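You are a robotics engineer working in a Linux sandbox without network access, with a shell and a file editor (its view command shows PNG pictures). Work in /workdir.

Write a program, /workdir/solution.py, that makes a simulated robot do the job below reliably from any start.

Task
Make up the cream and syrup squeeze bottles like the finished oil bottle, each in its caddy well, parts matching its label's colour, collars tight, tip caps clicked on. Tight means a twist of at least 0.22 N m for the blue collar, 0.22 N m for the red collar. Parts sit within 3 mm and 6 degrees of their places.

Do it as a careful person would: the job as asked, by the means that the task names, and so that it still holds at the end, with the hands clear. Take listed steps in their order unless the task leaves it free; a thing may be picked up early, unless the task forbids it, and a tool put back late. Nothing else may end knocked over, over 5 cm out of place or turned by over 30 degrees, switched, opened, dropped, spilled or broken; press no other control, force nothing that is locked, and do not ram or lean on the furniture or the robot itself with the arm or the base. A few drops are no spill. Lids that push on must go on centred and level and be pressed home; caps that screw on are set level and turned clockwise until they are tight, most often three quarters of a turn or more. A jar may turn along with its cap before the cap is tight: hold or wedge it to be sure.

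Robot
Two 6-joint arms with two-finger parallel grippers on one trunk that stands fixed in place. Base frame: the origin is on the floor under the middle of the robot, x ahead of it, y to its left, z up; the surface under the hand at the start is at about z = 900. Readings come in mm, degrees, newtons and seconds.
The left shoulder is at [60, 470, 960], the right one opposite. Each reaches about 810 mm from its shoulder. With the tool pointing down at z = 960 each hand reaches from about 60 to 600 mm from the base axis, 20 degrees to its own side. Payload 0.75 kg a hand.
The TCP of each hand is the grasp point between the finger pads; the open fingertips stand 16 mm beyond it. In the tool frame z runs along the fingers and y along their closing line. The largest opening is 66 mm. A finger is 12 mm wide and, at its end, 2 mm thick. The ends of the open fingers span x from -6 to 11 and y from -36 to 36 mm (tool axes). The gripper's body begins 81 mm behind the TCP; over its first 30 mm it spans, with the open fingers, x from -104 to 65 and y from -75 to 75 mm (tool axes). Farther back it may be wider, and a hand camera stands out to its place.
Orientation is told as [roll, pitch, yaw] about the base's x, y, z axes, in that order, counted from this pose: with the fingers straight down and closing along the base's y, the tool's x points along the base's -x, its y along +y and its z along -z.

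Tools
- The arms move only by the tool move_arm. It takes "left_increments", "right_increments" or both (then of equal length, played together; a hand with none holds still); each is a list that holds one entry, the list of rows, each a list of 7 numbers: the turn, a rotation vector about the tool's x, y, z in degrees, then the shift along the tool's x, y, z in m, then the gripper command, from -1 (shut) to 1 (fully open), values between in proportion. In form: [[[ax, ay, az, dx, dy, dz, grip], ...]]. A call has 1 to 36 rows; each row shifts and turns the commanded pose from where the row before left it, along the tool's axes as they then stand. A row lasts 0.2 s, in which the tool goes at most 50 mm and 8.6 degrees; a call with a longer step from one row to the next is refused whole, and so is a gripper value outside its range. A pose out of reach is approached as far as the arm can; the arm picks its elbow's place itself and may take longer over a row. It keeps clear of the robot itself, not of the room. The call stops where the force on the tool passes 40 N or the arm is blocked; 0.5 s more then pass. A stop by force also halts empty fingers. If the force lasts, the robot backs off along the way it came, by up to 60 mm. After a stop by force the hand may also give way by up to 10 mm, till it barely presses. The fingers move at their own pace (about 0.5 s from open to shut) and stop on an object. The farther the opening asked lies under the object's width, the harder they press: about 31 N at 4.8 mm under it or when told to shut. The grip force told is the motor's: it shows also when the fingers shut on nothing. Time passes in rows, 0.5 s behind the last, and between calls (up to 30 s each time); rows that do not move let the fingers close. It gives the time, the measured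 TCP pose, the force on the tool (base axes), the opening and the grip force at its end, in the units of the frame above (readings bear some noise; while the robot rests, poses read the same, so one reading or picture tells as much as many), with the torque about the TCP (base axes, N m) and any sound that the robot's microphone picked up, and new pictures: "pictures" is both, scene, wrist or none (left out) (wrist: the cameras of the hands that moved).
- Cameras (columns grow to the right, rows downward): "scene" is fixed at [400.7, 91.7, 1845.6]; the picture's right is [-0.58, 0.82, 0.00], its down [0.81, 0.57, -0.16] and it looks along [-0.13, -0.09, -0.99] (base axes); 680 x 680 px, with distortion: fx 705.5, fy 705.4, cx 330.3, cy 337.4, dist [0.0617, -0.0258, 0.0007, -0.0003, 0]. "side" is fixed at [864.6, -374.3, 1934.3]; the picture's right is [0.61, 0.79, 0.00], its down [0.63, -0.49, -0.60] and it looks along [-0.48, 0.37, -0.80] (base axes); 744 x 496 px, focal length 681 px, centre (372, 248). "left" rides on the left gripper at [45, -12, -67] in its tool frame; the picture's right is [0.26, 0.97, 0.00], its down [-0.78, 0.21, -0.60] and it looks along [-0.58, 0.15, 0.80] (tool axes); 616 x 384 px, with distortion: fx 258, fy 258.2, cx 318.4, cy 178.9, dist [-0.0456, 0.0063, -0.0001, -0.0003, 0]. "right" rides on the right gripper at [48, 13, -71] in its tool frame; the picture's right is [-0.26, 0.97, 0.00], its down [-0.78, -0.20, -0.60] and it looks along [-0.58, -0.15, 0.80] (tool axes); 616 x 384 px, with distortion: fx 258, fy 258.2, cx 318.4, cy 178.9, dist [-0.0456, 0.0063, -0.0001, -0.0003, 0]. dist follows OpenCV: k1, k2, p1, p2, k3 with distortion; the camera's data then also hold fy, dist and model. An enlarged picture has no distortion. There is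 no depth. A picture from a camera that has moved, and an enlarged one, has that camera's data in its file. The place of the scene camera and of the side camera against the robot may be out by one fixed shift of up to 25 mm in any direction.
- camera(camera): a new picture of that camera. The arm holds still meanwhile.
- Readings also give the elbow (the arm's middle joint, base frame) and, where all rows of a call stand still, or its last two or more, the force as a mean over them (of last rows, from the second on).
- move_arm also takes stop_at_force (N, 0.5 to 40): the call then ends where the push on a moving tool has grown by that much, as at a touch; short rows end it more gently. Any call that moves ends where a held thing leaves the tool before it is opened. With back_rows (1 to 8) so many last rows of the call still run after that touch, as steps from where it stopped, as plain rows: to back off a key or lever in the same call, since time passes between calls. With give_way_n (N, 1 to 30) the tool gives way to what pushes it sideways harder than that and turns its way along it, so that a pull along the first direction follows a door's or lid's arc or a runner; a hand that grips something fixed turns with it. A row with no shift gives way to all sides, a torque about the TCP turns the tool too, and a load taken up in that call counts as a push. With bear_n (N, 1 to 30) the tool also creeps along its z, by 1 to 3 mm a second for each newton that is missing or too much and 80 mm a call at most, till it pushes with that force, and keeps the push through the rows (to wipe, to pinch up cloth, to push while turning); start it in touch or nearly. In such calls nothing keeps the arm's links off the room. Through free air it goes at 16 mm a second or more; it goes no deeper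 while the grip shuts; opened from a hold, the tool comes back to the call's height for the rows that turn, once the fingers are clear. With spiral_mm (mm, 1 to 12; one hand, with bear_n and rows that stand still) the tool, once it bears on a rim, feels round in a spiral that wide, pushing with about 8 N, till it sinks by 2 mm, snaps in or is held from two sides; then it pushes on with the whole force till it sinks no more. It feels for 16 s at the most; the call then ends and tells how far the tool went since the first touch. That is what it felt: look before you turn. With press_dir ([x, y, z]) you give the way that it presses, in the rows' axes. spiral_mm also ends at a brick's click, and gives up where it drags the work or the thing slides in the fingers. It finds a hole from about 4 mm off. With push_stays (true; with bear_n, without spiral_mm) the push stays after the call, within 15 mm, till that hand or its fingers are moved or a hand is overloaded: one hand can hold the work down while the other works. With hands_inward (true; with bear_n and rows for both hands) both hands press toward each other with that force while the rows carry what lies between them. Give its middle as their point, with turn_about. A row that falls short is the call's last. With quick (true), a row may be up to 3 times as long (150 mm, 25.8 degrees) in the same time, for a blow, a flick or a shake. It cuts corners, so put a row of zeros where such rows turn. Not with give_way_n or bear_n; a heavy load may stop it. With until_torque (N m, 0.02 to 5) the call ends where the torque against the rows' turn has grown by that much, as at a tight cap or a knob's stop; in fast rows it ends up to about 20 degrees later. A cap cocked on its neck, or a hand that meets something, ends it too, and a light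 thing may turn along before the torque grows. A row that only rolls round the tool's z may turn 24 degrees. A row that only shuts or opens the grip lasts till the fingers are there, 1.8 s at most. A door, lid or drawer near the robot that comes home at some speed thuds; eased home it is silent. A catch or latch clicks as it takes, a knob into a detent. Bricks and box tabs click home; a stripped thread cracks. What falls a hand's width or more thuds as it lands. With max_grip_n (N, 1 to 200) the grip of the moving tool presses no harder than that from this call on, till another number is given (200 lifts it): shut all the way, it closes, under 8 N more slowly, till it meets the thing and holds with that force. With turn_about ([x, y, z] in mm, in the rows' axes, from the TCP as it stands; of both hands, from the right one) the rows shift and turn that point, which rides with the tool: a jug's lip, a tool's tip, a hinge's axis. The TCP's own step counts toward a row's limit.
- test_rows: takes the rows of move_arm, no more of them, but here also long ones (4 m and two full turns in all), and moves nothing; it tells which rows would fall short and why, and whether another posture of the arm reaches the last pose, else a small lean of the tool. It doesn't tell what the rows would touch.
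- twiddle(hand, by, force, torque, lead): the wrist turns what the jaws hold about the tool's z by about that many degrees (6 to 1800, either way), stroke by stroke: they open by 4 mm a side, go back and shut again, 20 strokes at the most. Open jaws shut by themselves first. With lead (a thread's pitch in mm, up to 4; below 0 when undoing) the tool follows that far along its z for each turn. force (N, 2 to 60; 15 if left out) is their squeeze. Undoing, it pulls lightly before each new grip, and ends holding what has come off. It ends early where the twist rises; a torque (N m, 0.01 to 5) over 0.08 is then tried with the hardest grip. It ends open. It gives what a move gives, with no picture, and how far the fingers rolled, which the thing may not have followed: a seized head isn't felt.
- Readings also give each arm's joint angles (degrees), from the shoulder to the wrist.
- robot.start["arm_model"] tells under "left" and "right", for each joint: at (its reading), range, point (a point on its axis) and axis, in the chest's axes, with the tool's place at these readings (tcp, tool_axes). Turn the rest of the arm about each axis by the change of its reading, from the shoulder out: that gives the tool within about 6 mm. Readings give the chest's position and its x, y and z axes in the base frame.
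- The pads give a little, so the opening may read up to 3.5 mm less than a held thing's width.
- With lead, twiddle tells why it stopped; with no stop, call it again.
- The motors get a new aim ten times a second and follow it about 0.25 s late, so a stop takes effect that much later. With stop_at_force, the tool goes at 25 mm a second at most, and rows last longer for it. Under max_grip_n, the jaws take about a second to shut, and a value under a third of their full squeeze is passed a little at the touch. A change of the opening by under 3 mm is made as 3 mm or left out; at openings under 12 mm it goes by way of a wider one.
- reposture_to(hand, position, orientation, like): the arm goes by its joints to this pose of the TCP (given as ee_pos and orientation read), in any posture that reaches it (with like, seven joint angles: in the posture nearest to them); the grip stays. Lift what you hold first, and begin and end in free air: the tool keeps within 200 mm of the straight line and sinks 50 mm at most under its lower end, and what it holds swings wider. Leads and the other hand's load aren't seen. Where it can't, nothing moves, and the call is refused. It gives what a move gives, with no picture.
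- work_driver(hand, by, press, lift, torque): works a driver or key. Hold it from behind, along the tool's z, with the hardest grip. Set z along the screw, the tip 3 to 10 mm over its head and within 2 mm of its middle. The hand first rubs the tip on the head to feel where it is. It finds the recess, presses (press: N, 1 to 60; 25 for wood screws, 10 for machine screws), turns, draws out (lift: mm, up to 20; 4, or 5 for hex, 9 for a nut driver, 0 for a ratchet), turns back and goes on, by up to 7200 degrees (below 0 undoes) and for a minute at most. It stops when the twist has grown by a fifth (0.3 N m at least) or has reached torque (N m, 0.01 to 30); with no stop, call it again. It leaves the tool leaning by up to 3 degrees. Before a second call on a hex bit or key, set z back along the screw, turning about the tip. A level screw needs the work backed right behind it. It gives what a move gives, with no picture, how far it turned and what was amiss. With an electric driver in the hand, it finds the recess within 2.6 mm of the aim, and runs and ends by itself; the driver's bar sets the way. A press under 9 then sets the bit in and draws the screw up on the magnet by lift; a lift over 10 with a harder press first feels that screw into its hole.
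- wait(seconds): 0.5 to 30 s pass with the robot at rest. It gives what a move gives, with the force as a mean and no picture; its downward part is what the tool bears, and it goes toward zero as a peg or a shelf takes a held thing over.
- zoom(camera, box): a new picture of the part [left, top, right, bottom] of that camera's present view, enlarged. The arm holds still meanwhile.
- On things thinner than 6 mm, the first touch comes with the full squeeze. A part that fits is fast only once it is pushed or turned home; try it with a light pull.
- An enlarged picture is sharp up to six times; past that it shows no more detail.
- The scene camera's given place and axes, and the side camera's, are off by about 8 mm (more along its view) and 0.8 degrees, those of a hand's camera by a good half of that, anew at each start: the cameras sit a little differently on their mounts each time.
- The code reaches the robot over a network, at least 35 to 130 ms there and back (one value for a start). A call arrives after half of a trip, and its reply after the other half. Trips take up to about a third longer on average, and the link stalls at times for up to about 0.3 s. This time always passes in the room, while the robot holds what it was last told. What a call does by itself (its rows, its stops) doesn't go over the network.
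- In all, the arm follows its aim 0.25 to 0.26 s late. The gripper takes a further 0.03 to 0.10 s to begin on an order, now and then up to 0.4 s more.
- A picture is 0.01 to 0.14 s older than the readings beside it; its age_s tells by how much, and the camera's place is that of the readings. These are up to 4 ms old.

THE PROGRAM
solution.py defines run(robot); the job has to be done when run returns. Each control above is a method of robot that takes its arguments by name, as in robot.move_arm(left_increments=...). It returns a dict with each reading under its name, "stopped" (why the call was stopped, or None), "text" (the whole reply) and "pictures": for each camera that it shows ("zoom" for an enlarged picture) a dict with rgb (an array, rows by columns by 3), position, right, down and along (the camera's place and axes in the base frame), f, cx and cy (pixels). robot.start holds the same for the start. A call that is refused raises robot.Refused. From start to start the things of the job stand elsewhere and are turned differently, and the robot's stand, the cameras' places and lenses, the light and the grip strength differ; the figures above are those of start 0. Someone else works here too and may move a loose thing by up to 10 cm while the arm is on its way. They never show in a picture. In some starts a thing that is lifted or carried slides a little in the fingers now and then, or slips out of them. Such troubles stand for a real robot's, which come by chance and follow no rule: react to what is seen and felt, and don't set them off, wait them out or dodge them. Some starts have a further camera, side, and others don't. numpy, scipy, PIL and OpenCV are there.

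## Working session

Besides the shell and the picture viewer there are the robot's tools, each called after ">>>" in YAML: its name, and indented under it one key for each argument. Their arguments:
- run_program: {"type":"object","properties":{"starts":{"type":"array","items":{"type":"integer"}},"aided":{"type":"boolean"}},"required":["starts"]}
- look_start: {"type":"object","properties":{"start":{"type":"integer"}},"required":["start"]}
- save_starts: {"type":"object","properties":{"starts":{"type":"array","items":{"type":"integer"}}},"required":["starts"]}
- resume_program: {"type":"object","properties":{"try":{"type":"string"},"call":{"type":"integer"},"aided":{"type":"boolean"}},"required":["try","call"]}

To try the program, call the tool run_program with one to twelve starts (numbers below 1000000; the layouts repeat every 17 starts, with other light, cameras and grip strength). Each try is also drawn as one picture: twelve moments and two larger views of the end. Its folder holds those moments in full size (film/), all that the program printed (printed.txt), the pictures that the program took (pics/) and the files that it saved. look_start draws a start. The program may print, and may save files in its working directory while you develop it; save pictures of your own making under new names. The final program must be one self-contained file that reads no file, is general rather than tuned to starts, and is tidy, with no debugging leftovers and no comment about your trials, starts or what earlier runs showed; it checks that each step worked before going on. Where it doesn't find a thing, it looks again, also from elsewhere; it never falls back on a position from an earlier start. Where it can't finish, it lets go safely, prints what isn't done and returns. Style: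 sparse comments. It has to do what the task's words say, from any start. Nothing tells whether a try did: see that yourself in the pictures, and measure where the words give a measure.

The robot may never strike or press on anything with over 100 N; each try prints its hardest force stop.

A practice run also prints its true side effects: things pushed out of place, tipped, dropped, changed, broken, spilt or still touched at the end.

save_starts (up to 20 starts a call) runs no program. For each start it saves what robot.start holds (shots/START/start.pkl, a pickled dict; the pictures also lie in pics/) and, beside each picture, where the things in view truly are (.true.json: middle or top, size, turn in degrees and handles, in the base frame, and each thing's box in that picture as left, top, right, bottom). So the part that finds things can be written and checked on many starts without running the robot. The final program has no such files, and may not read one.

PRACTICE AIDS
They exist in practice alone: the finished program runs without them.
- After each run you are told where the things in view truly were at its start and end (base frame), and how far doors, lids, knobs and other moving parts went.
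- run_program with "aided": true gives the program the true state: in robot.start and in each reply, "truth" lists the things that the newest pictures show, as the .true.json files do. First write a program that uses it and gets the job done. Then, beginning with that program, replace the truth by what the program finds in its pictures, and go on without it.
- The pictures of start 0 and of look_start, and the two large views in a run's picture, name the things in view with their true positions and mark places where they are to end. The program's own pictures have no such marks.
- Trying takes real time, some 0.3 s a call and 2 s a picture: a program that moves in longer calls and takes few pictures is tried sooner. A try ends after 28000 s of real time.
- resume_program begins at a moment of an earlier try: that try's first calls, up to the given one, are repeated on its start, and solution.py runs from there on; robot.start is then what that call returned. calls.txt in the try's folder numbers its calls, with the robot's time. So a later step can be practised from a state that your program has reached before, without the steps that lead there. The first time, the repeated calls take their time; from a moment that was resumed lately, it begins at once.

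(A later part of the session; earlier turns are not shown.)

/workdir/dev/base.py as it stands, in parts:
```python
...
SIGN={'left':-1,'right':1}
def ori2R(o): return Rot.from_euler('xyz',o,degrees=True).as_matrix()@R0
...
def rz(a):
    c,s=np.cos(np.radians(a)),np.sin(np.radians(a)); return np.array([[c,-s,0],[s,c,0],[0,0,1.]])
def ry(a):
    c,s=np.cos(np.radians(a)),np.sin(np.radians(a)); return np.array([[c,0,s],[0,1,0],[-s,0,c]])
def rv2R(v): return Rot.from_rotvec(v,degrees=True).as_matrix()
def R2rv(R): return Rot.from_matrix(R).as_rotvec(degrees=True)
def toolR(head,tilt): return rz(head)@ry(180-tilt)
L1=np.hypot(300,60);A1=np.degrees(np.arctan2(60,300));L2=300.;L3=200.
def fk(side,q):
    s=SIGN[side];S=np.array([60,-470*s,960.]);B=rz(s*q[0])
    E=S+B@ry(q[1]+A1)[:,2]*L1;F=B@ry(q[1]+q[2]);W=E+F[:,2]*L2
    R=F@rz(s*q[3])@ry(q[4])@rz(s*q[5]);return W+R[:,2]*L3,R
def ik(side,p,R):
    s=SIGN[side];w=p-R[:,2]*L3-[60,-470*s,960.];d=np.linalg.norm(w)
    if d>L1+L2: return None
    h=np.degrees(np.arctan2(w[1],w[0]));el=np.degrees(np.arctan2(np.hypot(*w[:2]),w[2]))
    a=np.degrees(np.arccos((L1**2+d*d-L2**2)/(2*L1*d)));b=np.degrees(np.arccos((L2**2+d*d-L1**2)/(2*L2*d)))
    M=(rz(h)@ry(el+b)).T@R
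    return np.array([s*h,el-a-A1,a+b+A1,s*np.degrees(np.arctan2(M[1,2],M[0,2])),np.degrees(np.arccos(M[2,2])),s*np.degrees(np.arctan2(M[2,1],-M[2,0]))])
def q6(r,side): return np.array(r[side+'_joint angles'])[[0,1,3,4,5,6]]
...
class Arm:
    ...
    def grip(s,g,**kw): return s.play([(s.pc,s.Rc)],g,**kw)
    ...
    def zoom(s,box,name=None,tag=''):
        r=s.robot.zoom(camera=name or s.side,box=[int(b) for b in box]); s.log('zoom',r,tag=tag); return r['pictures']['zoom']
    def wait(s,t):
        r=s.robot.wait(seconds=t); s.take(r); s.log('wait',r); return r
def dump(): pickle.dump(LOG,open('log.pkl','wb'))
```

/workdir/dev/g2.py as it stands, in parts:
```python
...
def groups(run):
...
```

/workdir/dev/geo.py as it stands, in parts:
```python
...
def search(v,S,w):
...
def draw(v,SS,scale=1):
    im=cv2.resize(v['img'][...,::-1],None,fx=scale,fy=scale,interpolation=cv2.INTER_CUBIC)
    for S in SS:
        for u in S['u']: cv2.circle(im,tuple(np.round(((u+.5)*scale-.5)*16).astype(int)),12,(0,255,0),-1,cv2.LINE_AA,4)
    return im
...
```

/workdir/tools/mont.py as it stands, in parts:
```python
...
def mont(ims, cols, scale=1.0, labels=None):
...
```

View /workdir/view/a.png

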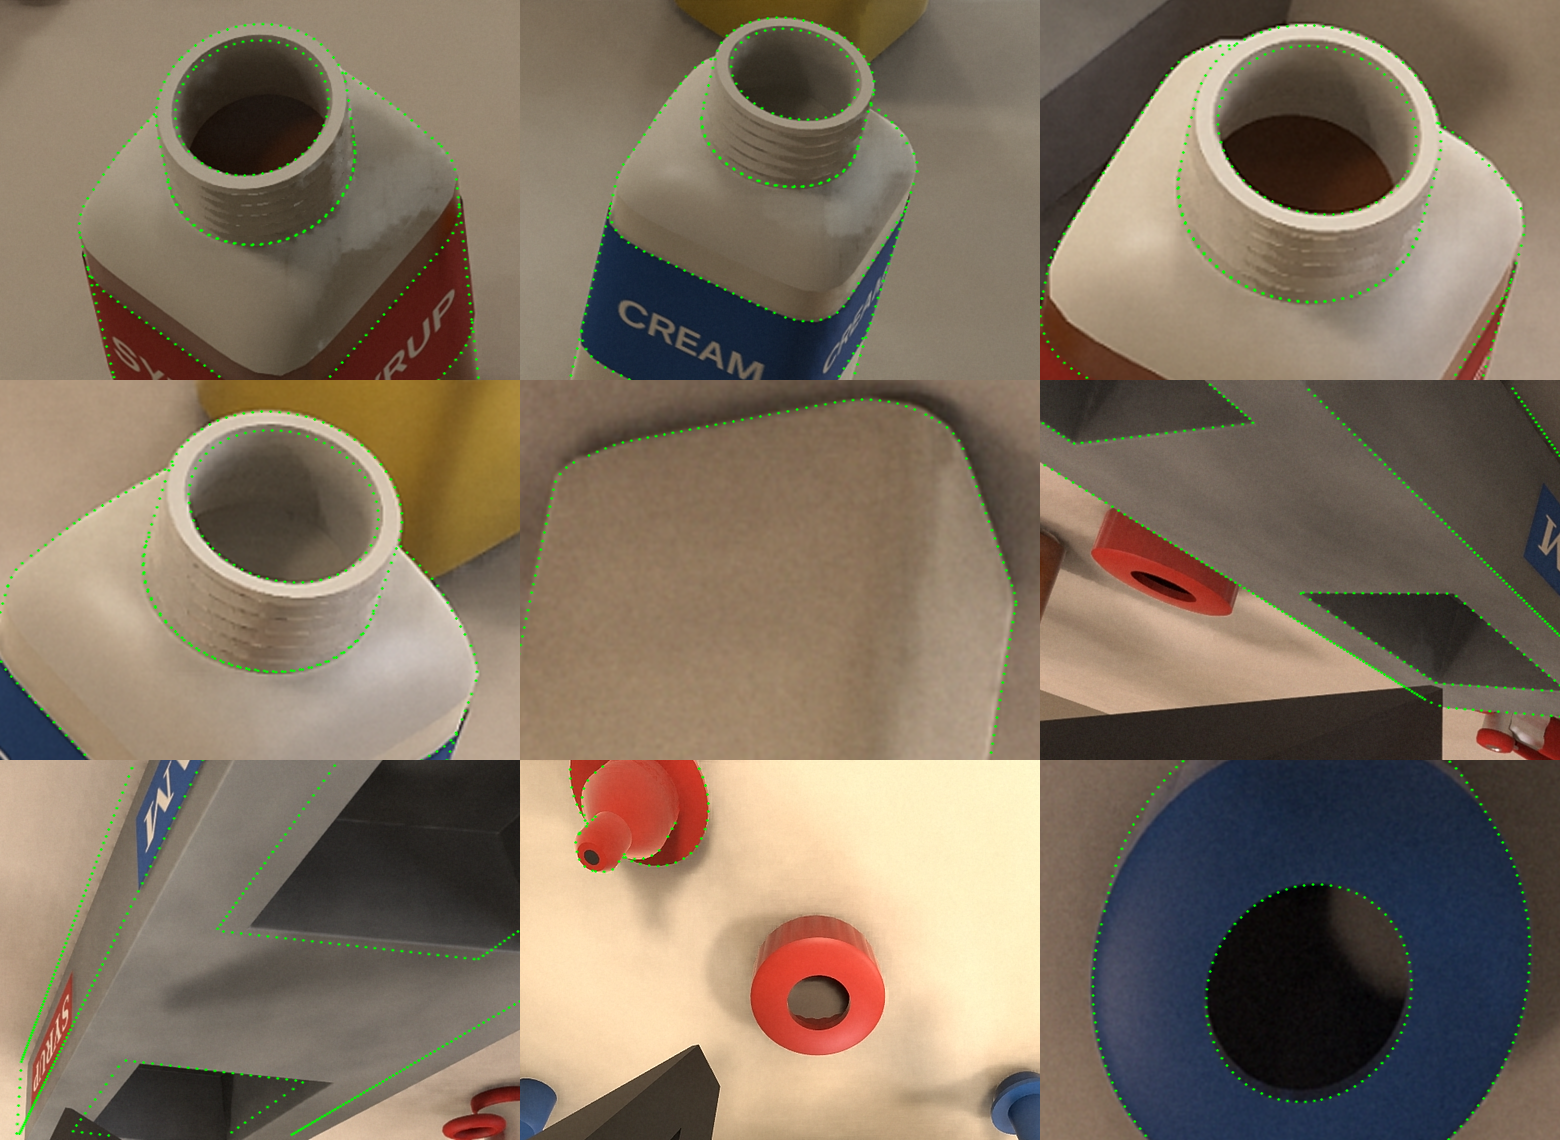

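```bash
cd /workdir/dev; cp G.json G0.json; python3 g3.py "[5,4,3,2,2]" 3 16 | tail -8; cat > g5.py <<'E'
from g2 import *
st=pickle.load(open('st.pkl','rb')); D={}
for s in st:
    run=f'/workdir/runs/004_start{s}'
    for gr,(R,c) in zip(groups(run)[2:],st[s][1]):
        side=gr['cam']
        if side not in SIGN: continue
        x=gr['l']['state']; p=np.array(x[side+'_ee_pos']); Rt=ori2R(x[side+'_orientation']); v=gr['vs'][0]
        pv=gr['prev']
        D.setdefault((s,side),[]).append(dict(q=ik(side,p,Rt),p=p,Rt=Rt,Rg=v['R'],cg=v['c'],R=R,c=c,qc=ik(side,gr['l']['pc'],gr['l']['Rc']),qprev=q6(pv[0]['r'],side),F=x[side+'_ft_force']))
pickle.dump(D,open('arm.pkl','wb'))
E
python3 g5.py; cat > g6.py <<'E'
from base import *
from scipy.optimize import least_squares
D=pickle.load(open('arm.pkl','rb'))
def model(side,d,x,mode):
    q=d['q']; dq=x[:6].copy()
    p0,R0_=fk(side,q)
    if 'g' in mode:
        s=SIGN[side]; S=np.array([60,-470*s,960.]); B=rz(s*q[0]); E=S+B@ry(q[1]+A1)[:,2]*L1; F=B@ry(q[1]+q[2]); W=E+F[:,2]*L2; T=W+R0_[:,2]*100
        ax=[B[:,1],B[:,1],s*F[:,2],(F@rz(s*q[3]))[:,1]]; g=np.array([0,0,-1.])
        ms=[(0.8,(S+E)/2),(0.9,(E+W)/2),(1.0,T)]
        tau=[sum(m*np.cross(c-o,g)@a for m,c in ms[k:]) for a,o,k in zip(ax,(S,E,W,W),(0,1,2,2))]
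        dq[1:5]+=x[18:22]*np.array(tau)/[1000,500,100,100]
    if 'b' in mode: dq+=x[22:28]*np.clip((q-d['qc'])/0.3,-1,1)
    if 's' in mode: dq+=x[28:34]*np.sin(np.radians(q))+x[34:40]*np.cos(np.radians(q))
    p,R=fk(side,q+dq); Rm=d['Rt'].T@d['Rg']; cm=d['Rt'].T@(d['cg']-d['p'])
    Rc=R@Rm@rv2R(x[6:9]); c=p+R@(cm+x[9:12])
    if 'B' in mode: Rb=rv2R(x[12:15]); S=np.array([60,-470*SIGN[side],960.]); c=S+Rb@(c-S)+x[15:18]; Rc=Rb@Rc
    return Rc,c
for mode in ('','B','g','b','s','gb'):
  print('mode',mode)
  for (s,side),L in D.items():
    def f(x):
        o=[]
        for d in L:
            R,c=model(side,d,x,mode); o+=[*(R2rv(d['R']@R.T)/0.15),*((d['c']-c)/0.6)]
        return np.r_[o,x*0.2]
    r=least_squares(f,np.zeros(40),loss='cauchy',f_scale=2); e=r.fun[:-40].reshape(-1,6)*[.15,.15,.15,.6,.6,.6]
    ex={'':[],'B':r.x[12:18],'g':r.x[18:22],'b':r.x[22:28],'s':r.x[28:40],'gb':r.x[18:28]}[mode]
    print(s,side[0],'mad',np.median(abs(e),0),'dq',r.x[:6].round(1),'mnt',r.x[6:12].round(1),np.round(ex,1))
E
python3 g6.py
```

```text
mode 
0 l mad [0.05 0.1  0.03 0.94 0.67 1.32] dq [ 1.5  1.  -0.5 -4.6  0.7  0. ] mnt [  0.2   0.1   0.1  10.   -0.2 -11.4] []
0 r mad [0.04 0.07 0.04 0.3  0.24 0.21] dq [-0.8  0.1  0.1  1.9  0.5 -0.9] mnt [-0.4 -0.9  2.1 -3.  -5.8  0.3] []
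12 l mad [0.04 0.09 0.04 0.23 0.56 0.47] dq [-1.2 -0.3  0.3  3.8 -1.1 -3.3] mnt [-0.6  0.2  0.4  1.2  3.9  3.4] []
12 r mad [0.1  0.08 0.06 0.89 0.64 0.5 ] dq [ 0.5 -0.4  0.2 -1.  -1.   2.4] mnt [ 0.2 -0.6  1.  -1.3  1.2  6.7] []
mode B
0 l mad [0.04 0.06 0.02 0.2  0.14 0.24] dq [ 0.6  0.1  0.1 -4.4  0.7 -0.6] mnt [  0.2   0.2  -0.4  12.2   0.3 -11.8] [ 0.4 -0.2 -0.6  2.3 -5.  -0.3]
0 r mad [0.04 0.08 0.02 0.16 0.15 0.22] dq [-0.3  0.1  0.3  1.9  0.4 -0.9] mnt [-0.4 -1.   2.2 -2.6 -4.7  1.6] [-0.  -0.1 -0.3  2.5 -1.3  1.8]
12 l mad [0.03 0.05 0.04 0.14 0.27 0.22] dq [-0.7  0.2 -0.3  3.8 -1.  -4. ] mnt [-0.5  0.5 -0.  -0.2  4.1  4.2] [-0.2  0.   0.7 -4.3  1.7 -0.6]
12 r mad [0.05 0.06 0.05 0.31 0.23 0.25] dq [ 0.1 -0.6 -0.  -1.1 -0.9  1.4] mnt [ 0.  -1.   1.7 -1.4 -0.3  6.4] [-0.1  0.5  0.1 -4.2  2.6 -0.1]
mode g
0 l mad [0.06 0.12 0.03 1.   0.59 1.06] dq [ 1.4  1.1 -2.2 -4.6  0.7  0. ] mnt [  0.2   0.1   0.1   9.7  -0.2 -11.7] [-0.2  1.9  0.  -0.3]
0 r mad [0.04 0.06 0.02 0.26 0.31 0.25] dq [-0.8  0.2  0.4  1.8  0.4 -0.9] mnt [-0.2 -0.9  2.1 -2.6 -5.7  0.4] [-0.1 -0.4 -0.3  0. ]
12 l mad [0.06 0.1  0.03 0.27 0.47 0.38] dq [-1.1 -0.4  1.3  3.8 -1.1 -3.2] mnt [-0.6  0.2  0.4  1.1  4.   3.3] [ 0.1 -1.1  0.2  0.2]
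12 r mad [0.07 0.07 0.08 0.91 0.66 0.54] dq [ 0.5 -0.5  0.4 -1.  -0.9  2.5] mnt [-0.1 -0.5  1.1 -2.4  1.1  6.5] [ 0.1 -0.1  0.6 -0. ]
mode b
0 l mad [0.04 0.13 0.05 0.68 0.41 1.  ] dq [ 1.3  1.1 -0.6 -4.6  0.6  0.1] mnt [  0.2   0.1   0.1  10.6   0.  -12. ] [-0.3 -0.1 -0.  -0.  -0.  -0.1]
0 r mad [0.05 0.07 0.04 0.32 0.25 0.21] dq [-0.8  0.1  0.1  1.8  0.5 -0.8] mnt [-0.3 -0.8  2.1 -3.1 -5.8  0.5] [ 0. -0. -0.  0. -0.  0.]
12 l mad [0.04 0.11 0.06 0.25 0.55 0.42] dq [-1.1 -0.4  0.3  3.9 -1.  -3.3] mnt [-0.6  0.2  0.4  1.1  3.9  3.7] [ 0.1 -0.  -0.  -0.  -0.  -0. ]
12 r mad [0.06 0.07 0.06 0.73 0.48 0.42] dq [ 0.6 -0.4  0.3 -1.  -1.1  2.6] mnt [ 0.1 -0.6  0.9 -1.6  0.9  5.9] [-0.2 -0.   0.  -0.2 -0.  -0. ]
mode s
0 l mad [0.1  0.13 0.07 0.51 0.44 0.56] dq [ 1.5  2.8 -1.3 -4.8  1.3 -0.1] mnt [  0.3   0.3  -0.   11.8   0.  -11.7] [-0.4  0.2  0.4  0.2 -0.4 -0.2  0.6 -1.6 -0.5  0.2 -0.7 -0.1]
0 r mad [0.05 0.06 0.03 0.27 0.27 0.24] dq [-1.3  0.3 -0.1  1.6  0.5 -1.1] mnt [-0.3 -1.   2.3 -2.5 -5.5  0.5] [ 0.3 -0.1  0.1  0.2 -0.  -0.1  0.4 -0.1  0.   0.2 -0.  -0.1]
12 l mad [0.05 0.1  0.06 0.24 0.42 0.43] dq [-1.4 -0.8  0.7  3.8 -1.1 -3.4] mnt [-0.6  0.2  0.3  0.7  3.9  3.5] [ 0.4  0.1 -0.3 -0.1  0.2  0.1 -0.1  0.4  0.1  0.1  0.   0.1]
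12 r mad [0.07 0.07 0.06 0.7  0.42 0.57] dq [ 0.4 -0.7  0.6 -1.3 -0.9  2.5] mnt [ 0.  -0.7  1.1 -1.8  0.9  6. ] [-0.   0.1 -0.4 -0.4 -0.  -0.   0.3  0.4 -0.1  0.4 -0.3 -0.2]
mode gb
0 l mad [0.05 0.13 0.04 0.7  0.42 0.85] dq [ 1.3  1.1 -1.6 -4.6  0.6  0. ] mnt [  0.2   0.1   0.1  10.6   0.  -12. ] [-0.1  1.2 -0.2 -0.3 -0.3 -0.  -0.  -0.  -0.  -0.1]
0 r mad [0.04 0.06 0.03 0.26 0.31 0.25] dq [-0.8  0.2  0.5  1.8  0.5 -0.8] mnt [-0.2 -0.8  2.1 -2.7 -5.8  0.5] [-0.1 -0.5 -0.3  0.   0.   0.  -0.   0.  -0.   0. ]
12 l mad [0.05 0.1  0.05 0.29 0.5  0.31] dq [-1.1 -0.5  1.   3.8 -1.  -3.3] mnt [-0.7  0.2  0.4  0.9  4.1  3.6] [ 0.2 -0.8  0.3  0.1  0.1 -0.  -0.   0.  -0.  -0. ]
12 r mad [0.05 0.08 0.07 0.81 0.56 0.36] dq [ 0.5 -0.5  0.6 -1.  -1.   2.6] mnt [-0.1 -0.5  1.  -2.2  1.   6. ] [ 0.1 -0.3  0.4 -0.  -0.1 -0.  -0.  -0.1 -0.1 -0.1]Traceback (most recent call last):
  File "/workdir/dev/g3.py", line 34, in <module>
    J=np.concatenate(Js); r=np.concatenate(rs); A=J.T@J; a=J.T@r; C=np.linalg.inv(A[n:,n:]+np.diag([.1]*3+[.01]*3))
ValueError: need at least one array to concatenate
```

```bash
cd /workdir; sed -i 's/            J=np.concatenate(Js);/            if not Js: continue\n            J=np.concatenate(Js);/' dev/g3.py; cat > solution.py <<'E'
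import sys; sys.path.insert(0,'/workdir/dev')
from coll import *
def run(robot):
    try: main(robot)
    finally: dump()
def main(robot):
    A={s:Arm(robot,s) for s in SIGN}
    for a in A.values():
        s=SIGN[a.side]
        a.go([a.pc[0],a.pc[1],1160]); a.go([330,-450*s,1130],toolR(0,0))
        for g in (1,0.5,0,-0.5,-1):
            a.grip(g); a.wait(0.5); a.cam(tag='f'); a.zoom([308-154,60,308+154,252],tag='f')
E
(cd dev; python3 g3.py "[5,4,3,2,2]" 3 16 | tail -8 ; python3 g5.py)
```

```text
2 med 0.26235729418056775
n_pr=10.35(0.06) n_ph=8.01(0.08) n_fr=14.05(0.04) n_fh=10.23(0.11) n_br=8.03(0.04) n_bh=23.89(0.25) n_tr=3.34(0.09) n_th=36.25(0.32) n_tr2=3.29(0.08) n_ch=45.74(0.50) n_cr=2.31(0.16) n_h=48.67(0.23) c_r=19.33(0.03) c_h1=14.53(0.07) c_r2=16.81(0.99) c_h=15.41(0.05) c_hole=9.08(0.02) t_r=7.59(0.05) t_r1=7.30(0.06) t_h1=14.94(0.20) t_r2=5.74(0.27) t_h=17.18(0.24) b_a=23.60(0.02) b_r=9.45(0.06) b_h0=2.39(0.07) b_a0=21.52(0.08) l0=50.95(0.06) l1=86.88(0.07) b_h=94.61(0.14) s_a=22.06(0.08) s_r=11.82(0.29) s_h=100.60(0.18) k_r=15.44(0.46) k_h=108.14(0.36) k_top=122.98(0.08) k_in=11.86(0.02) k_r1=14.39(0.02) d_a=91.85(0.05) d_b=41.73(0.03) d_r=5.83(0.13) d_h=34.71(0.05) w_a=24.38(0.02) w_x=48.01(0.03)
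[[-0.2   0.57 -0.17 -0.39  0.2  -0.16  0.15  0.05 -0.06]
 [ 0.25  0.12 -0.34  0.19  0.16 -0.09 -0.04  0.13 -0.38]
 [ 0.4   0.03  0.   -0.37  0.    0.    0.    0.    0.  ]]
[[ 0.44 -0.12 -0.18  0.21 -0.14  0.02 -0.06 -0.14 -0.04]
 [ 0.26 -0.01  0.27 -0.17 -0.08  0.08  0.23 -0.28 -0.29]
 [-0.08  0.39  0.   -0.42  0.    0.    0.    0.    0.  ]]
```

>>> run_program:
  starts: [0,3,12,16]

```text
start 0: the program ran to its end; ended at 30 s after 44 calls; force stops 0; side effects: none; picture: runs/005_start0/film.png
truly, at the start (base frame, mm): stone caddy middle [427.0, 89.0, 918.0], turned -88.0 degrees; cream squeeze bottle middle [511.0, 235.0, 962.0], turned -95.0 degrees; blue nozzle middle [326.0, 41.0, 925.0], turned -17.0 degrees; syrup squeeze bottle middle [525.0, 105.0, 962.0], turned 109.0 degrees; red nozzle middle [312.0, -114.0, 925.0], turned 118.0 degrees; blue collar middle [383.0, 305.0, 908.0], turned -10.0 degrees; blue tip cap middle [427.0, -110.0, 909.0], turned 159.0 degrees; red collar middle [330.0, -53.0, 908.0], turned -76.0 degrees; red tip cap middle [319.0, 187.0, 909.0], turned -82.0 degrees; finished oil bottle middle [465.0, 342.0, 985.0], turned -96.0 degrees; top baking cabinet drawer middle [477.0, -170.0, 779.0], slid to 0.0 (shut 0.0, open 475.0); mug middle [660.0, 140.0, 947.0], turned 110.0 degrees
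truly, at the end (base frame, mm): stone caddy middle [427.0, 89.0, 918.0], turned -88.0 degrees; cream squeeze bottle middle [511.0, 235.0, 962.0], turned -95.0 degrees; blue nozzle middle [326.0, 41.0, 925.0], turned -17.0 degrees; syrup squeeze bottle middle [525.0, 105.0, 962.0], turned 109.0 degrees; red nozzle middle [312.0, -114.0, 925.0], turned 118.0 degrees; blue collar middle [383.0, 305.0, 908.0], turned -10.0 degrees; blue tip cap middle [427.0, -110.0, 909.0], turned 159.0 degrees; red collar middle [330.0, -53.0, 908.0], turned -76.0 degrees; red tip cap middle [319.0, 187.0, 909.0], turned -82.0 degrees; finished oil bottle middle [465.0, 342.0, 985.0], turned -96.0 degrees; steel vanilla cup middle [615.0, 482.0, 953.0], turned -90.0 degrees; cinnamon stick middle [603.0, 637.0, 942.0], turned -148.0 degrees
truly, parts that move: top baking cabinet drawer slides from 0 (shut) to 475 (open) mm: 0 at the start, 0 to 0 on the way, 0 at the end

start 3: the program ran to its end; ended at 31 s after 44 calls; force stops 0; side effects: none; picture: runs/005_start3/film.png
truly, at the start (base frame, mm): stone caddy middle [508.0, -30.0, 918.0], turned -79.0 degrees; cream squeeze bottle middle [349.0, 113.0, 962.0], turned 77.0 degrees; blue nozzle middle [351.0, 10.0, 925.0], turned -125.0 degrees; syrup squeeze bottle middle [385.0, -163.0, 962.0], turned 38.0 degrees; red nozzle middle [453.0, -235.0, 925.0], turned -83.0 degrees; blue collar middle [379.0, 199.0, 908.0], turned 52.0 degrees; blue tip cap middle [406.0, 50.0, 909.0], turned 78.0 degrees; red collar middle [395.0, -366.0, 908.0], turned -121.0 degrees; red tip cap middle [410.0, -66.0, 909.0], turned 117.0 degrees; finished oil bottle middle [515.0, 192.0, 985.0], turned -96.0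 degrees
truly, at the end (base frame, mm): stone caddy middle [508.0, -30.0, 918.0], turned -79.0 degrees; cream squeeze bottle middle [349.0, 113.0, 962.0], turned 77.0 degrees; blue nozzle middle [351.0, 10.0, 925.0], turned -125.0 degrees; syrup squeeze bottle middle [385.0, -163.0, 962.0], turned 38.0 degrees; red nozzle middle [453.0, -235.0, 925.0], turned -83.0 degrees; blue collar middle [379.0, 199.0, 908.0], turned 52.0 degrees; blue tip cap middle [406.0, 50.0, 909.0], turned 78.0 degrees; red collar middle [395.0, -366.0, 908.0], turned -121.0 degrees; red tip cap middle [410.0, -66.0, 909.0], turned 117.0 degrees; finished oil bottle middle [515.0, 192.0, 985.0], turned -96.0 degrees; top baking cabinet drawer middle [527.0, -320.0, 779.0], slid to 0.0 (shut 0.0, open 475.0)
truly, parts that move: top baking cabinet drawer slides from 0 (shut) to 475 (open) mm: 0 at the start, 0 to 0 on the way, 0 at the end

start 12: the program ran to its end; ended at 30 s after 44 calls; force stops 0; side effects: none; picture: runs/005_start12/film.png
truly, at the start (base frame, mm): stone caddy middle [422.0, -1.0, 918.0], turned 172.0 degrees; cream squeeze bottle middle [517.0, 103.0, 962.0], turned -84.0 degrees; blue nozzle middle [337.0, 204.0, 925.0], turned 115.0 degrees; syrup squeeze bottle middle [421.0, -217.0, 962.0], turned -176.0 degrees; red nozzle middle [295.0, -176.0, 925.0], turned -57.0 degrees; blue collar middle [361.0, 136.0, 908.0], turned -66.0 degrees; blue tip cap middle [414.0, 97.0, 909.0], turned 113.0 degrees; red collar middle [454.0, -140.0, 908.0], turned 141.0 degrees; red tip cap middle [317.0, -262.0, 909.0], turned 8.0 degrees; finished oil bottle middle [465.0, 242.0, 985.0], turned -96.0 degrees; top baking cabinet drawer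 middle [477.0, -270.0, 779.0], slid to 0.0 (shut 0.0, open 475.0); tongs middle [686.0, -70.0, 915.0], turned 0.0 degrees; mug middle [660.0, 40.0, 947.0], turned 110.0 degrees
truly, at the end (base frame, mm): stone caddy middle [422.0, -1.0, 918.0], turned 172.0 degrees; cream squeeze bottle middle [517.0, 103.0, 962.0], turned -84.0 degrees; blue nozzle middle [337.0, 204.0, 925.0], turned 115.0 degrees; syrup squeeze bottle middle [421.0, -217.0, 962.0], turned -176.0 degrees; red nozzle middle [295.0, -176.0, 925.0], turned -57.0 degrees; blue collar middle [361.0, 136.0, 908.0], turned -66.0 degrees; blue tip cap middle [414.0, 97.0, 909.0], turned 113.0 degrees; red collar middle [454.0, -140.0, 908.0], turned 141.0 degrees; red tip cap middle [317.0, -262.0, 909.0], turned 8.0 degrees; finished oil bottle middle [465.0, 242.0, 985.0], turned -96.0 degrees; steel vanilla cup middle [615.0, 382.0, 953.0], turned -90.0 degrees; cinnamon stick middle [603.0, 537.0, 942.0], turned -148.0 degrees; top baking cabinet drawer middle [477.0, -270.0, 779.0], slid to 0.0 (shut 0.0, open 475.0)
truly, parts that move: top baking cabinet drawer slides from 0 (shut) to 475 (open) mm: 0 at the start, 0 to 0 on the way, 0 at the end

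start 16: the program ran to its end; ended at 34 s after 44 calls; force stops 0; side effects: none; picture: runs/005_start16/film.png
truly, at the start (base frame, mm): stone caddy middle [449.0, 52.0, 918.0], turned -72.0 degrees; cream squeeze bottle middle [305.0, -17.0, 962.0], turned 110.0 degrees; blue nozzle middle [342.0, 77.0, 925.0], turned -91.0 degrees; syrup squeeze bottle middle [340.0, -190.0, 962.0], turned -92.0 degrees; red nozzle middle [386.0, -90.0, 925.0], turned -8.0 degrees; blue collar middle [321.0, 322.0, 908.0], turned 109.0 degrees; blue tip cap middle [295.0, 45.0, 909.0], turned 6.0 degrees; red collar middle [352.0, 209.0, 908.0], turned -101.0 degrees; red tip cap middle [481.0, -146.0, 909.0], turned 50.0 degrees; finished oil bottle middle [465.0, 292.0, 985.0], turned -96.0 degrees; top baking cabinet drawer middle [477.0, -220.0, 779.0], slid to 0.0 (shut 0.0, open 475.0); mug middle [660.0, 90.0, 947.0], turned 110.0 degrees
truly, at the end (base frame, mm): stone caddy middle [449.0, 52.0, 918.0], turned -72.0 degrees; cream squeeze bottle middle [305.0, -17.0, 962.0], turned 110.0 degrees; blue nozzle middle [342.0, 77.0, 925.0], turned -91.0 degrees; syrup squeeze bottle middle [340.0, -190.0, 962.0], turned -92.0 degrees; red nozzle middle [386.0, -90.0, 925.0], turned -8.0 degrees; blue collar middle [321.0, 322.0, 908.0], turned 109.0 degrees; blue tip cap middle [295.0, 45.0, 909.0], turned 6.0 degrees; red collar middle [352.0, 209.0, 908.0], turned -101.0 degrees; red tip cap middle [481.0, -146.0, 909.0], turned 50.0 degrees; finished oil bottle middle [465.0, 292.0, 985.0], turned -96.0 degrees
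truly, parts that move: top baking cabinet drawer slides from 0 (shut) to 475 (open) mm: 0 at the start, 0 to 0 on the way, 0 at the end
```

```bash
cd /workdir; python3 - <<'E'
import sys; sys.path.insert(0,'dev')
from g2 import *
gs=groups('runs/005_start12')
ims=[(255*(g['vs'][1]['img'][...,::-1]/255.)**0.55).astype(np.uint8) for g in gs]
print([g['l']['state'][g['cam']+'_grip_width'] for g in gs], gs[0]['vs'][1]['f'],gs[0]['vs'][1]['c0'],gs[0]['vs'][0]['c0'])
cv2.imwrite('view/a.png',mont([ims[k] for k in (0,5,2,7,3,8)],2,1.2))
E
```

```text
[65.9, 50.0, 33.0, 17.0, 0.0, 65.9, 50.0, 33.0, 16.0, 0.0] 503.1 [328.6 238.1] [317.9 178.4]
```

View /workdir/view/a.png

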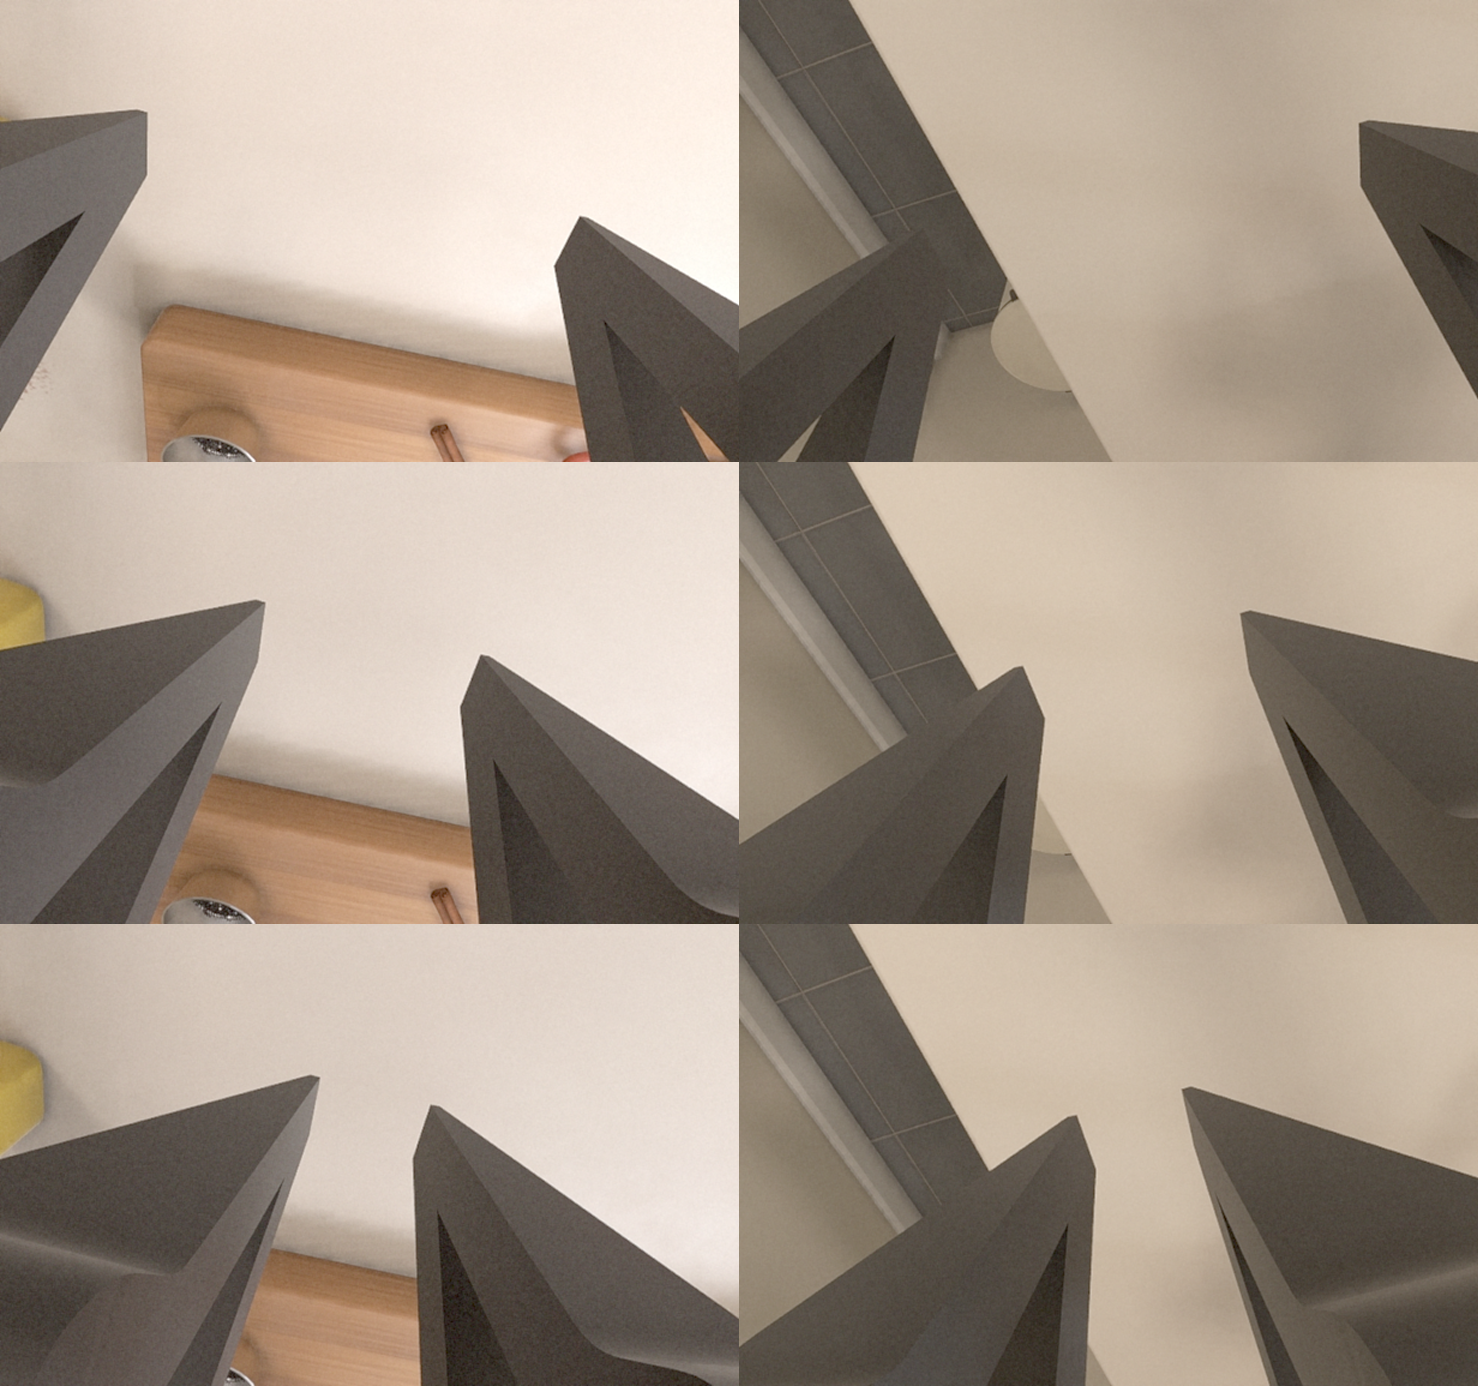

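```bash
cd /workdir/dev; cat > g7.py <<'E'
from g2 import *
# hand-picked corners, left camera of start 12
gs=groups('/workdir/runs/005_start12'); v=gs[0]['vs'][1]; st=gs[0]['l']['state']; p=np.array(st['left_ee_pos']); Rt=ori2R(st['left_orientation'])
Rm=Rt.T@v['R']@rv2R([-.5,.5,0]); cm=Rt.T@(v['c']-p)+[-.2,4.1,4.2]
O={'A':[(-33,147,112),(33,580,216),(-16.5,265,140),(16.5,481,193),(-8.5,320,153),(8.5,431,180)],'B':[(-33,147,174),(33,555,266),(-16.5,257,199),(16.5,461,245),(-8.5,310,211),(8.5,414,233)],'P':[(-33,85,211),(33,604,319),(-16.5,221,240),(16.5,494,297),(-8.5,282,253),(8.5,438,288)]}
for k,L in O.items():
    L=np.array(L); f=lambda x:(pix(v,(np.c_[0*L[:,0]+x[0],L[:,0]+np.sign(L[:,0])*x[1]+x[3],0*L[:,0]+x[2]]-cm)@Rm)-L[:,1:]/1.2).ravel()
    r=least_squares(f,[0,0,10,0]); print(k,r.x,r.fun.round(1))
E
python3 g7.py; sed -i "s/for mode in .*/for mode in ('B','BL','BLg'):/; s/^def model(side,d,x,mode):/import base\ndef model(side,d,x,mode):/; s/    p,R=fk(side,q+dq);/    p,R=fk(side,q+dq)\n    if 'L' in mode:\n        B=rz(SIGN[side]*q[0]); p=p+x[22]*B@ry(q[1]+A1)[:,2]+x[23]*B@ry(q[1]+q[2])[:,2]+x[24]*B[:,0]+x[25]*B[:,1]\n   /; s/ex={/ex={'BL':r.x[[12,13,14,15,16,17,22,23,24,25]],'BLg':r.x[18:26],/" g6.py; python3 g6.py
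```

```text
A [ 8.77  0.01 15.14  0.03] [-0.1 -0.1 -0.1 -0.   0.1  0.2  0.1 -0.6 -0.1  0.4  0.1  0.2]
B [-0.96 -0.07 14.94  0.18] [-0.2  0.1  0.1 -0.3  0.7  0.   0.1 -0.3 -0.4 -0.3 -0.2  0.8]
P [ 1.96  2.11 -1.84  0.1 ] [-0.1  0.1 -0.7  1.4 -0.5 -0.2  0.1  0.5  0.7 -0.   0.6 -1.7]
mode B
0 l mad [0.04 0.06 0.02 0.2  0.14 0.24] dq [ 0.6  0.1  0.1 -4.4  0.7 -0.6] mnt [  0.2   0.2  -0.4  12.2   0.3 -11.8] [ 0.4 -0.2 -0.6  2.3 -5.  -0.3]
0 r mad [0.04 0.08 0.02 0.16 0.15 0.22] dq [-0.3  0.1  0.3  1.9  0.4 -0.9] mnt [-0.4 -1.   2.2 -2.6 -4.7  1.6] [-0.  -0.1 -0.3  2.5 -1.3  1.8]
12 l mad [0.03 0.05 0.04 0.14 0.27 0.22] dq [-0.7  0.2 -0.3  3.8 -1.  -4. ] mnt [-0.5  0.5 -0.  -0.2  4.1  4.2] [-0.2  0.   0.7 -4.3  1.7 -0.6]
12 r mad [0.05 0.06 0.05 0.31 0.23 0.25] dq [ 0.1 -0.6 -0.  -1.1 -0.9  1.4] mnt [ 0.  -1.   1.7 -1.4 -0.3  6.4] [-0.1  0.5  0.1 -4.2  2.6 -0.1]
3 l mad [0.06 0.1  0.02 0.24 0.22 0.24] dq [ 0.2 -0.5  0.1 -1.7  2.7 -0.1] mnt [ 0.3 -0.4  0.5  6.1 -1.4 -4.4] [ 0.   0.4 -0.2  9.8 -2.4 -0.9]
3 r mad [0.04 0.04 0.05 0.18 0.2  0.26] dq [ 0.6 -0.1  0.2 -3.4 -3.2 -3.6] mnt [ 0.3  0.8 -0.5  1.2 -2.7 -0.1] [-0.3  0.   0.6 -8.9  2.5  0.9]
16 l mad [0.04 0.03 0.03 0.16 0.13 0.14] dq [-0.4 -0.1  0.   2.2  0.6 -1.9] mnt [ 0.4 -1.1  0.9 -2.6  1.2 -3. ] [-0.1  0.1  0.4  2.1  1.6 -0.8]
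16 r mad [0.12 0.19 0.08 0.5  0.28 0.53] dq [-0.4 -0.6 -0.5  2.5  2.8  3.6] mnt [ 0.2 -1.1  1.4  0.9  1.   0.8] [-0.1  1.  -0.4  6.8 -2.9  0.4]
mode BL
0 l mad [0.05 0.06 0.03 0.19 0.2  0.23] dq [ 0.6  0.1  0.1 -4.4  0.7 -0.6] mnt [  0.2   0.2  -0.4  12.    0.2 -11.4] [ 0.4 -0.1 -0.6  1.8 -4.2  0.2  0.2  1.5 -1.  -0.5]
0 r mad [0.04 0.08 0.02 0.15 0.18 0.22] dq [-0.3  0.1  0.3  1.9  0.4 -0.9] mnt [-0.4 -1.   2.2 -2.7 -4.7  1.7] [-0.  -0.1 -0.3  2.4 -1.4  2.  -0.1  0.5 -0.5 -0. ]
12 l mad [0.03 0.05 0.03 0.16 0.17 0.18] dq [-0.6  0.3 -0.4  3.7 -1.  -3.9] mnt [-0.4  0.5  0.  -0.1  4.2  4.1] [-0.2  0.   0.8 -3.9  1.5 -0.2 -0.4  1.1 -1.9 -0.6]
12 r mad [0.06 0.06 0.05 0.32 0.2  0.3 ] dq [ 0.  -0.7  0.  -1.1 -0.9  1.4] mnt [-0.  -1.   1.7 -1.4 -0.4  6.5] [-0.2  0.5  0.2 -4.9  2.7  0.9 -0.8  0.1  0.5 -0.4]
3 l mad [0.07 0.07 0.03 0.26 0.19 0.37] dq [ 0.2 -0.8  0.3 -1.7  2.7 -0.1] mnt [ 0.2 -0.5  0.5  5.9 -1.5 -4.3] [ 0.1  0.5 -0.2  8.9 -1.  -1.   0.2  0.6  1.6 -1.1]
3 r mad [0.03 0.04 0.05 0.18 0.26 0.2 ] dq [ 0.6 -0.2  0.2 -3.4 -3.2 -3.6] mnt [ 0.3  0.8 -0.6  1.2 -2.8 -0.1] [-0.3  0.   0.5 -9.1  2.5  0.8  0.2  0.5 -0.3 -0.1]
16 l mad [0.04 0.04 0.03 0.22 0.12 0.13] dq [-0.4 -0.2  0.1  2.2  0.6 -2. ] mnt [ 0.4 -1.1  0.9 -2.8  1.1 -2.9] [-0.1  0.1  0.4  1.8  2.2 -0.6  0.   0.7 -0.1 -0.4]
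16 r mad [0.11 0.19 0.09 0.51 0.26 0.42] dq [-0.6 -0.5 -0.6  2.5  2.8  3.7] mnt [ 0.2 -1.1  1.4  0.8  1.   0.7] [-0.1  1.  -0.2  6.8 -2.7  0.7 -0.4  0.5 -0.8 -0.4]
mode BLg
0 l mad [0.05 0.06 0.02 0.21 0.17 0.25] dq [ 0.6 -0.4  0.5 -4.4  0.6 -0.5] mnt [  0.2   0.2  -0.3  12.    0.4 -11.4] [ 0.5 -0.1  0.   0.1 -0.8  1.6  0.4 -0.4]
0 r mad [0.05 0.08 0.02 0.15 0.16 0.22] dq [-0.3  0.2  0.6  1.9  0.4 -0.9] mnt [-0.4 -1.   2.2 -2.5 -4.7  1.4] [-0.1 -0.5 -0.2  0.   0.2  0.3 -0.5  0. ]
12 l mad [0.03 0.04 0.04 0.15 0.18 0.19] dq [-0.7  0.6 -0.8  3.7 -0.9 -3.9] mnt [-0.4  0.5  0.  -0.1  4.2  4. ] [-0.2  0.2 -0.  -0.2 -0.1  1.  -2.6 -0.5]
12 r mad [0.04 0.06 0.04 0.32 0.23 0.23] dq [ 0.  -0.7  0.4 -1.1 -0.9  1.4] mnt [ 0.  -1.   1.7 -1.3 -0.5  6.2] [-0.  -0.4 -0.2 -0.  -0.7 -0.   0.8 -0.4]
3 l mad [0.05 0.08 0.03 0.28 0.18 0.43] dq [ 0.2 -1.5  0.8 -1.7  2.7 -0.1] mnt [ 0.2 -0.5  0.6  5.9 -1.4 -4.5] [ 0.7 -0.2 -0.   0.1 -1.3  0.9  3.1 -1. ]
3 r mad [0.04 0.03 0.05 0.16 0.29 0.2 ] dq [ 0.6 -0.7  1.  -3.4 -3.2 -3.5] mnt [ 0.3  0.8 -0.5  1.1 -2.9 -0. ] [ 0.5 -0.5  0.1  0.1 -0.7  0.5  1.  -0.2]
16 l mad [0.03 0.04 0.04 0.23 0.14 0.17] dq [-0.4 -0.3 -0.3  2.2  0.6 -1.9] mnt [ 0.4 -1.2  0.9 -2.8  1.1 -2.9] [ 0.1  0.5 -0.1 -0.1 -0.2  0.9 -0.1 -0.5]
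16 r mad [0.08 0.17 0.08 0.48 0.23 0.48] dq [-0.9 -0.9 -0.3  2.4  2.8  3.6] mnt [ 0.3 -1.1  1.5  0.9  1.   0.3] [ 0.3 -0.1 -0.4 -0.1 -1.1  0.7  0.  -0.1]
```

```bash
cd /workdir/dev; cat > g8.py <<'E'
from g2 import *
MN={(0,'left'):[.2,.2,-.4,12.2,.3,-11.8],(0,'right'):[-.4,-1,2.2,-2.6,-4.7,1.6],(12,'left'):[-.5,.5,0,-.2,4.1,4.2],(12,'right'):[0,-1,1.7,-1.4,-.3,6.4],(3,'left'):[.3,-.4,.5,6.1,-1.4,-4.4],(3,'right'):[.3,.8,-.5,1.2,-2.7,-.1],(16,'left'):[.4,-1.1,.9,-2.6,1.2,-3],(16,'right'):[.2,-1.1,1.4,.9,1,.8]}
D=[]
for (s,side),m in MN.items():
    gs=[g for g in groups(f'/workdir/runs/005_start{s}') if g['cam']==side][:3]; st=gs[0]['l']['state']; p=np.array(st[side+'_ee_pos']); Rt=ori2R(st[side+'_orientation']); v=gs[0]['vs'][0]
    D.append(dict(key=(s,side),Rg=Rt.T@v['R'],Rm=Rt.T@v['R']@rv2R(m[:3]),cm=Rt.T@(v['c']-p)+m[3:],vs=[(v,g['l']['state'][side+'_grip_width']) for g in gs for v in g['vs']]))
def verts(x): return np.array([[x[0],x[1],x[2]],[x[0],x[3],x[2]],[x[4],x[1],x[2]],[x[5],x[6],-20],[x[7],x[8],-20]])
ED=[(1,3),(0,2),(2,4)]
def pts(x,w):
    V=verts(x); P=[];T=[]
    for s in(-1,1):
        W=V*[1,s,1]+[0,s*w/2,0]
        for (a,b),n in zip(ED,(25,12,25)):
            t=np.linspace(.06,.94,n)[:,None]; P.append(W[a]+(W[b]-W[a])*t); T.append(np.tile(W[b]-W[a],(n,1)))
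    return np.concatenate(P),np.concatenate(T)
x=np.array([8.8,0,15.1,1.5,-1,23,12,-14,1.5]); y=np.zeros((len(D),6))
def cam(d,y): return rv2R(y[:3])@d['Rm'],d['cm']+y[3:]
for it,w in enumerate((25,16,10,6,4,3,2,2)):
    M=[];ims=[]
    for i,d in enumerate(D):
        R,c=cam(d,y[i])
        for v,op in d['vs']:
            P,T=pts(x,op); u=pix(v,(P-c)@R); t=pix(v,(P+T*.01-c)@R)-u; t/=np.linalg.norm(t,axis=1)[:,None]; n=np.c_[-t[:,1],t[:,0]]
            off,ok=search(v,dict(u=u,n=n),w); ok&=(u[:,0]>5)&(u[:,0]<610)&(u[:,1]>5)&(u[:,1]<378); M.append((i,v,op,ok,u+n*off[:,None],n))
            if v is d['vs'][4][0]: ims.append(draw(v,[dict(u=u)]))
    def f(z):
        x=z[:9]; y=z[9:].reshape(-1,6); C=[cam(d,k) for d,k in zip(D,y)]; PP={}
        o=[((pix(v,(PP.setdefault(op,None) if PP.get(op) is not None else PP.__setitem__(op,pts(x,op)[0]) or PP[op])@C[i][0]-C[i][1]@C[i][0])-m)*n).sum(1)[ok] for i,v,op,ok,m,n in M]
        return np.r_[np.concatenate(o),(y/[.3,.3,2,1,1,2]).ravel()*.5,[R2rv(c[0]@d['Rg'].T)[2] for c,d in zip(C,D)]]
    r=least_squares(f,np.r_[x,y.ravel()],loss='cauchy',f_scale=w/4,max_nfev=6); x=r.x[:9]; y=r.x[9:].reshape(-1,6); print(w,np.median(abs(r.fun)),x)
for d,k in zip(D,y): R,c=cam(d,k); print(d['key'],k,'cam',c,'rot vs given',R2rv(R@d['Rg'].T))
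cv2.imwrite('/workdir/view/a.png',mont(ims[:4],2))
E
python3 g8.py
```

```text
25 0.8173267922008371 [  9.36  -0.34  16.18   1.64  -0.72  18.44  11.31 -13.31   3.76]
16 0.4392904290481046 [  9.22  -0.15  16.27   1.79  -0.67  18.62  11.94 -13.41   3.3 ]
10 0.1223287860889612 [  8.33  -0.09  16.81   1.77  -1.62  16.28  16.55 -14.62   3.53]
6 0.10268870236788247 [  8.21  -0.09  16.2    1.91  -1.68  15.53  17.83 -14.51   3.49]
4 0.09485949395516136 [  8.22  -0.09  16.1    1.95  -1.66  15.5   17.86 -14.48   3.48]
3 0.09203213627485893 [  8.22  -0.09  16.09   1.97  -1.65  15.51  17.84 -14.47   3.48]
2 0.09120532781486586 [  8.22  -0.09  16.1    1.99  -1.64  15.52  17.83 -14.48   3.49]
2 0.09153919814731115 [  8.22  -0.09  16.1    1.99  -1.64  15.52  17.83 -14.48   3.49]
(0, 'left') [-0.15  0.04  0.94  0.35  0.66  0.89] cam [ 57.21 -10.83 -78.13] rot vs given [-0.02  0.21  0.5 ]
(0, 'right') [ 0.18 -0.02 -1.79  0.84 -0.97 -0.46] cam [ 45.57   6.61 -69.18] rot vs given [-0.22 -0.53  0.57]
(12, 'left') [-0.05  0.02  0.05 -0.47 -0.04  1.01] cam [ 47.55  -8.4  -66.  ] rot vs given [-0.56 -0.36 -0.25]
(12, 'right') [ 0.27 -0.07 -2.23  0.34 -0.92 -0.25] cam [ 47.1   10.94 -64.03] rot vs given [ 0.06 -0.12 -0.27]
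(3, 'left') [-0.16 -0.04 -0.67 -0.53 -0.85  0.36] cam [ 53.72 -15.27 -75.52] rot vs given [-0.06  0.25 -0.03]
(3, 'right') [ 0.15 -0.09  0.74 -0.63  0.5  -0.9 ] cam [ 49.31  10.92 -71.45] rot vs given [-0.25  0.11 -0.14]
(16, 'left') [-0.19 -0.16 -1.41 -0.01 -1.2  -0.02] cam [ 45.39 -13.   -74.28] rot vs given [ 0.24  0.13 -0.03]
(16, 'right') [ 0.2   0.12 -1.56  0.15 -1.62 -0.47] cam [ 49.39  12.73 -70.09] rot vs given [0.2  0.32 0.22]
```

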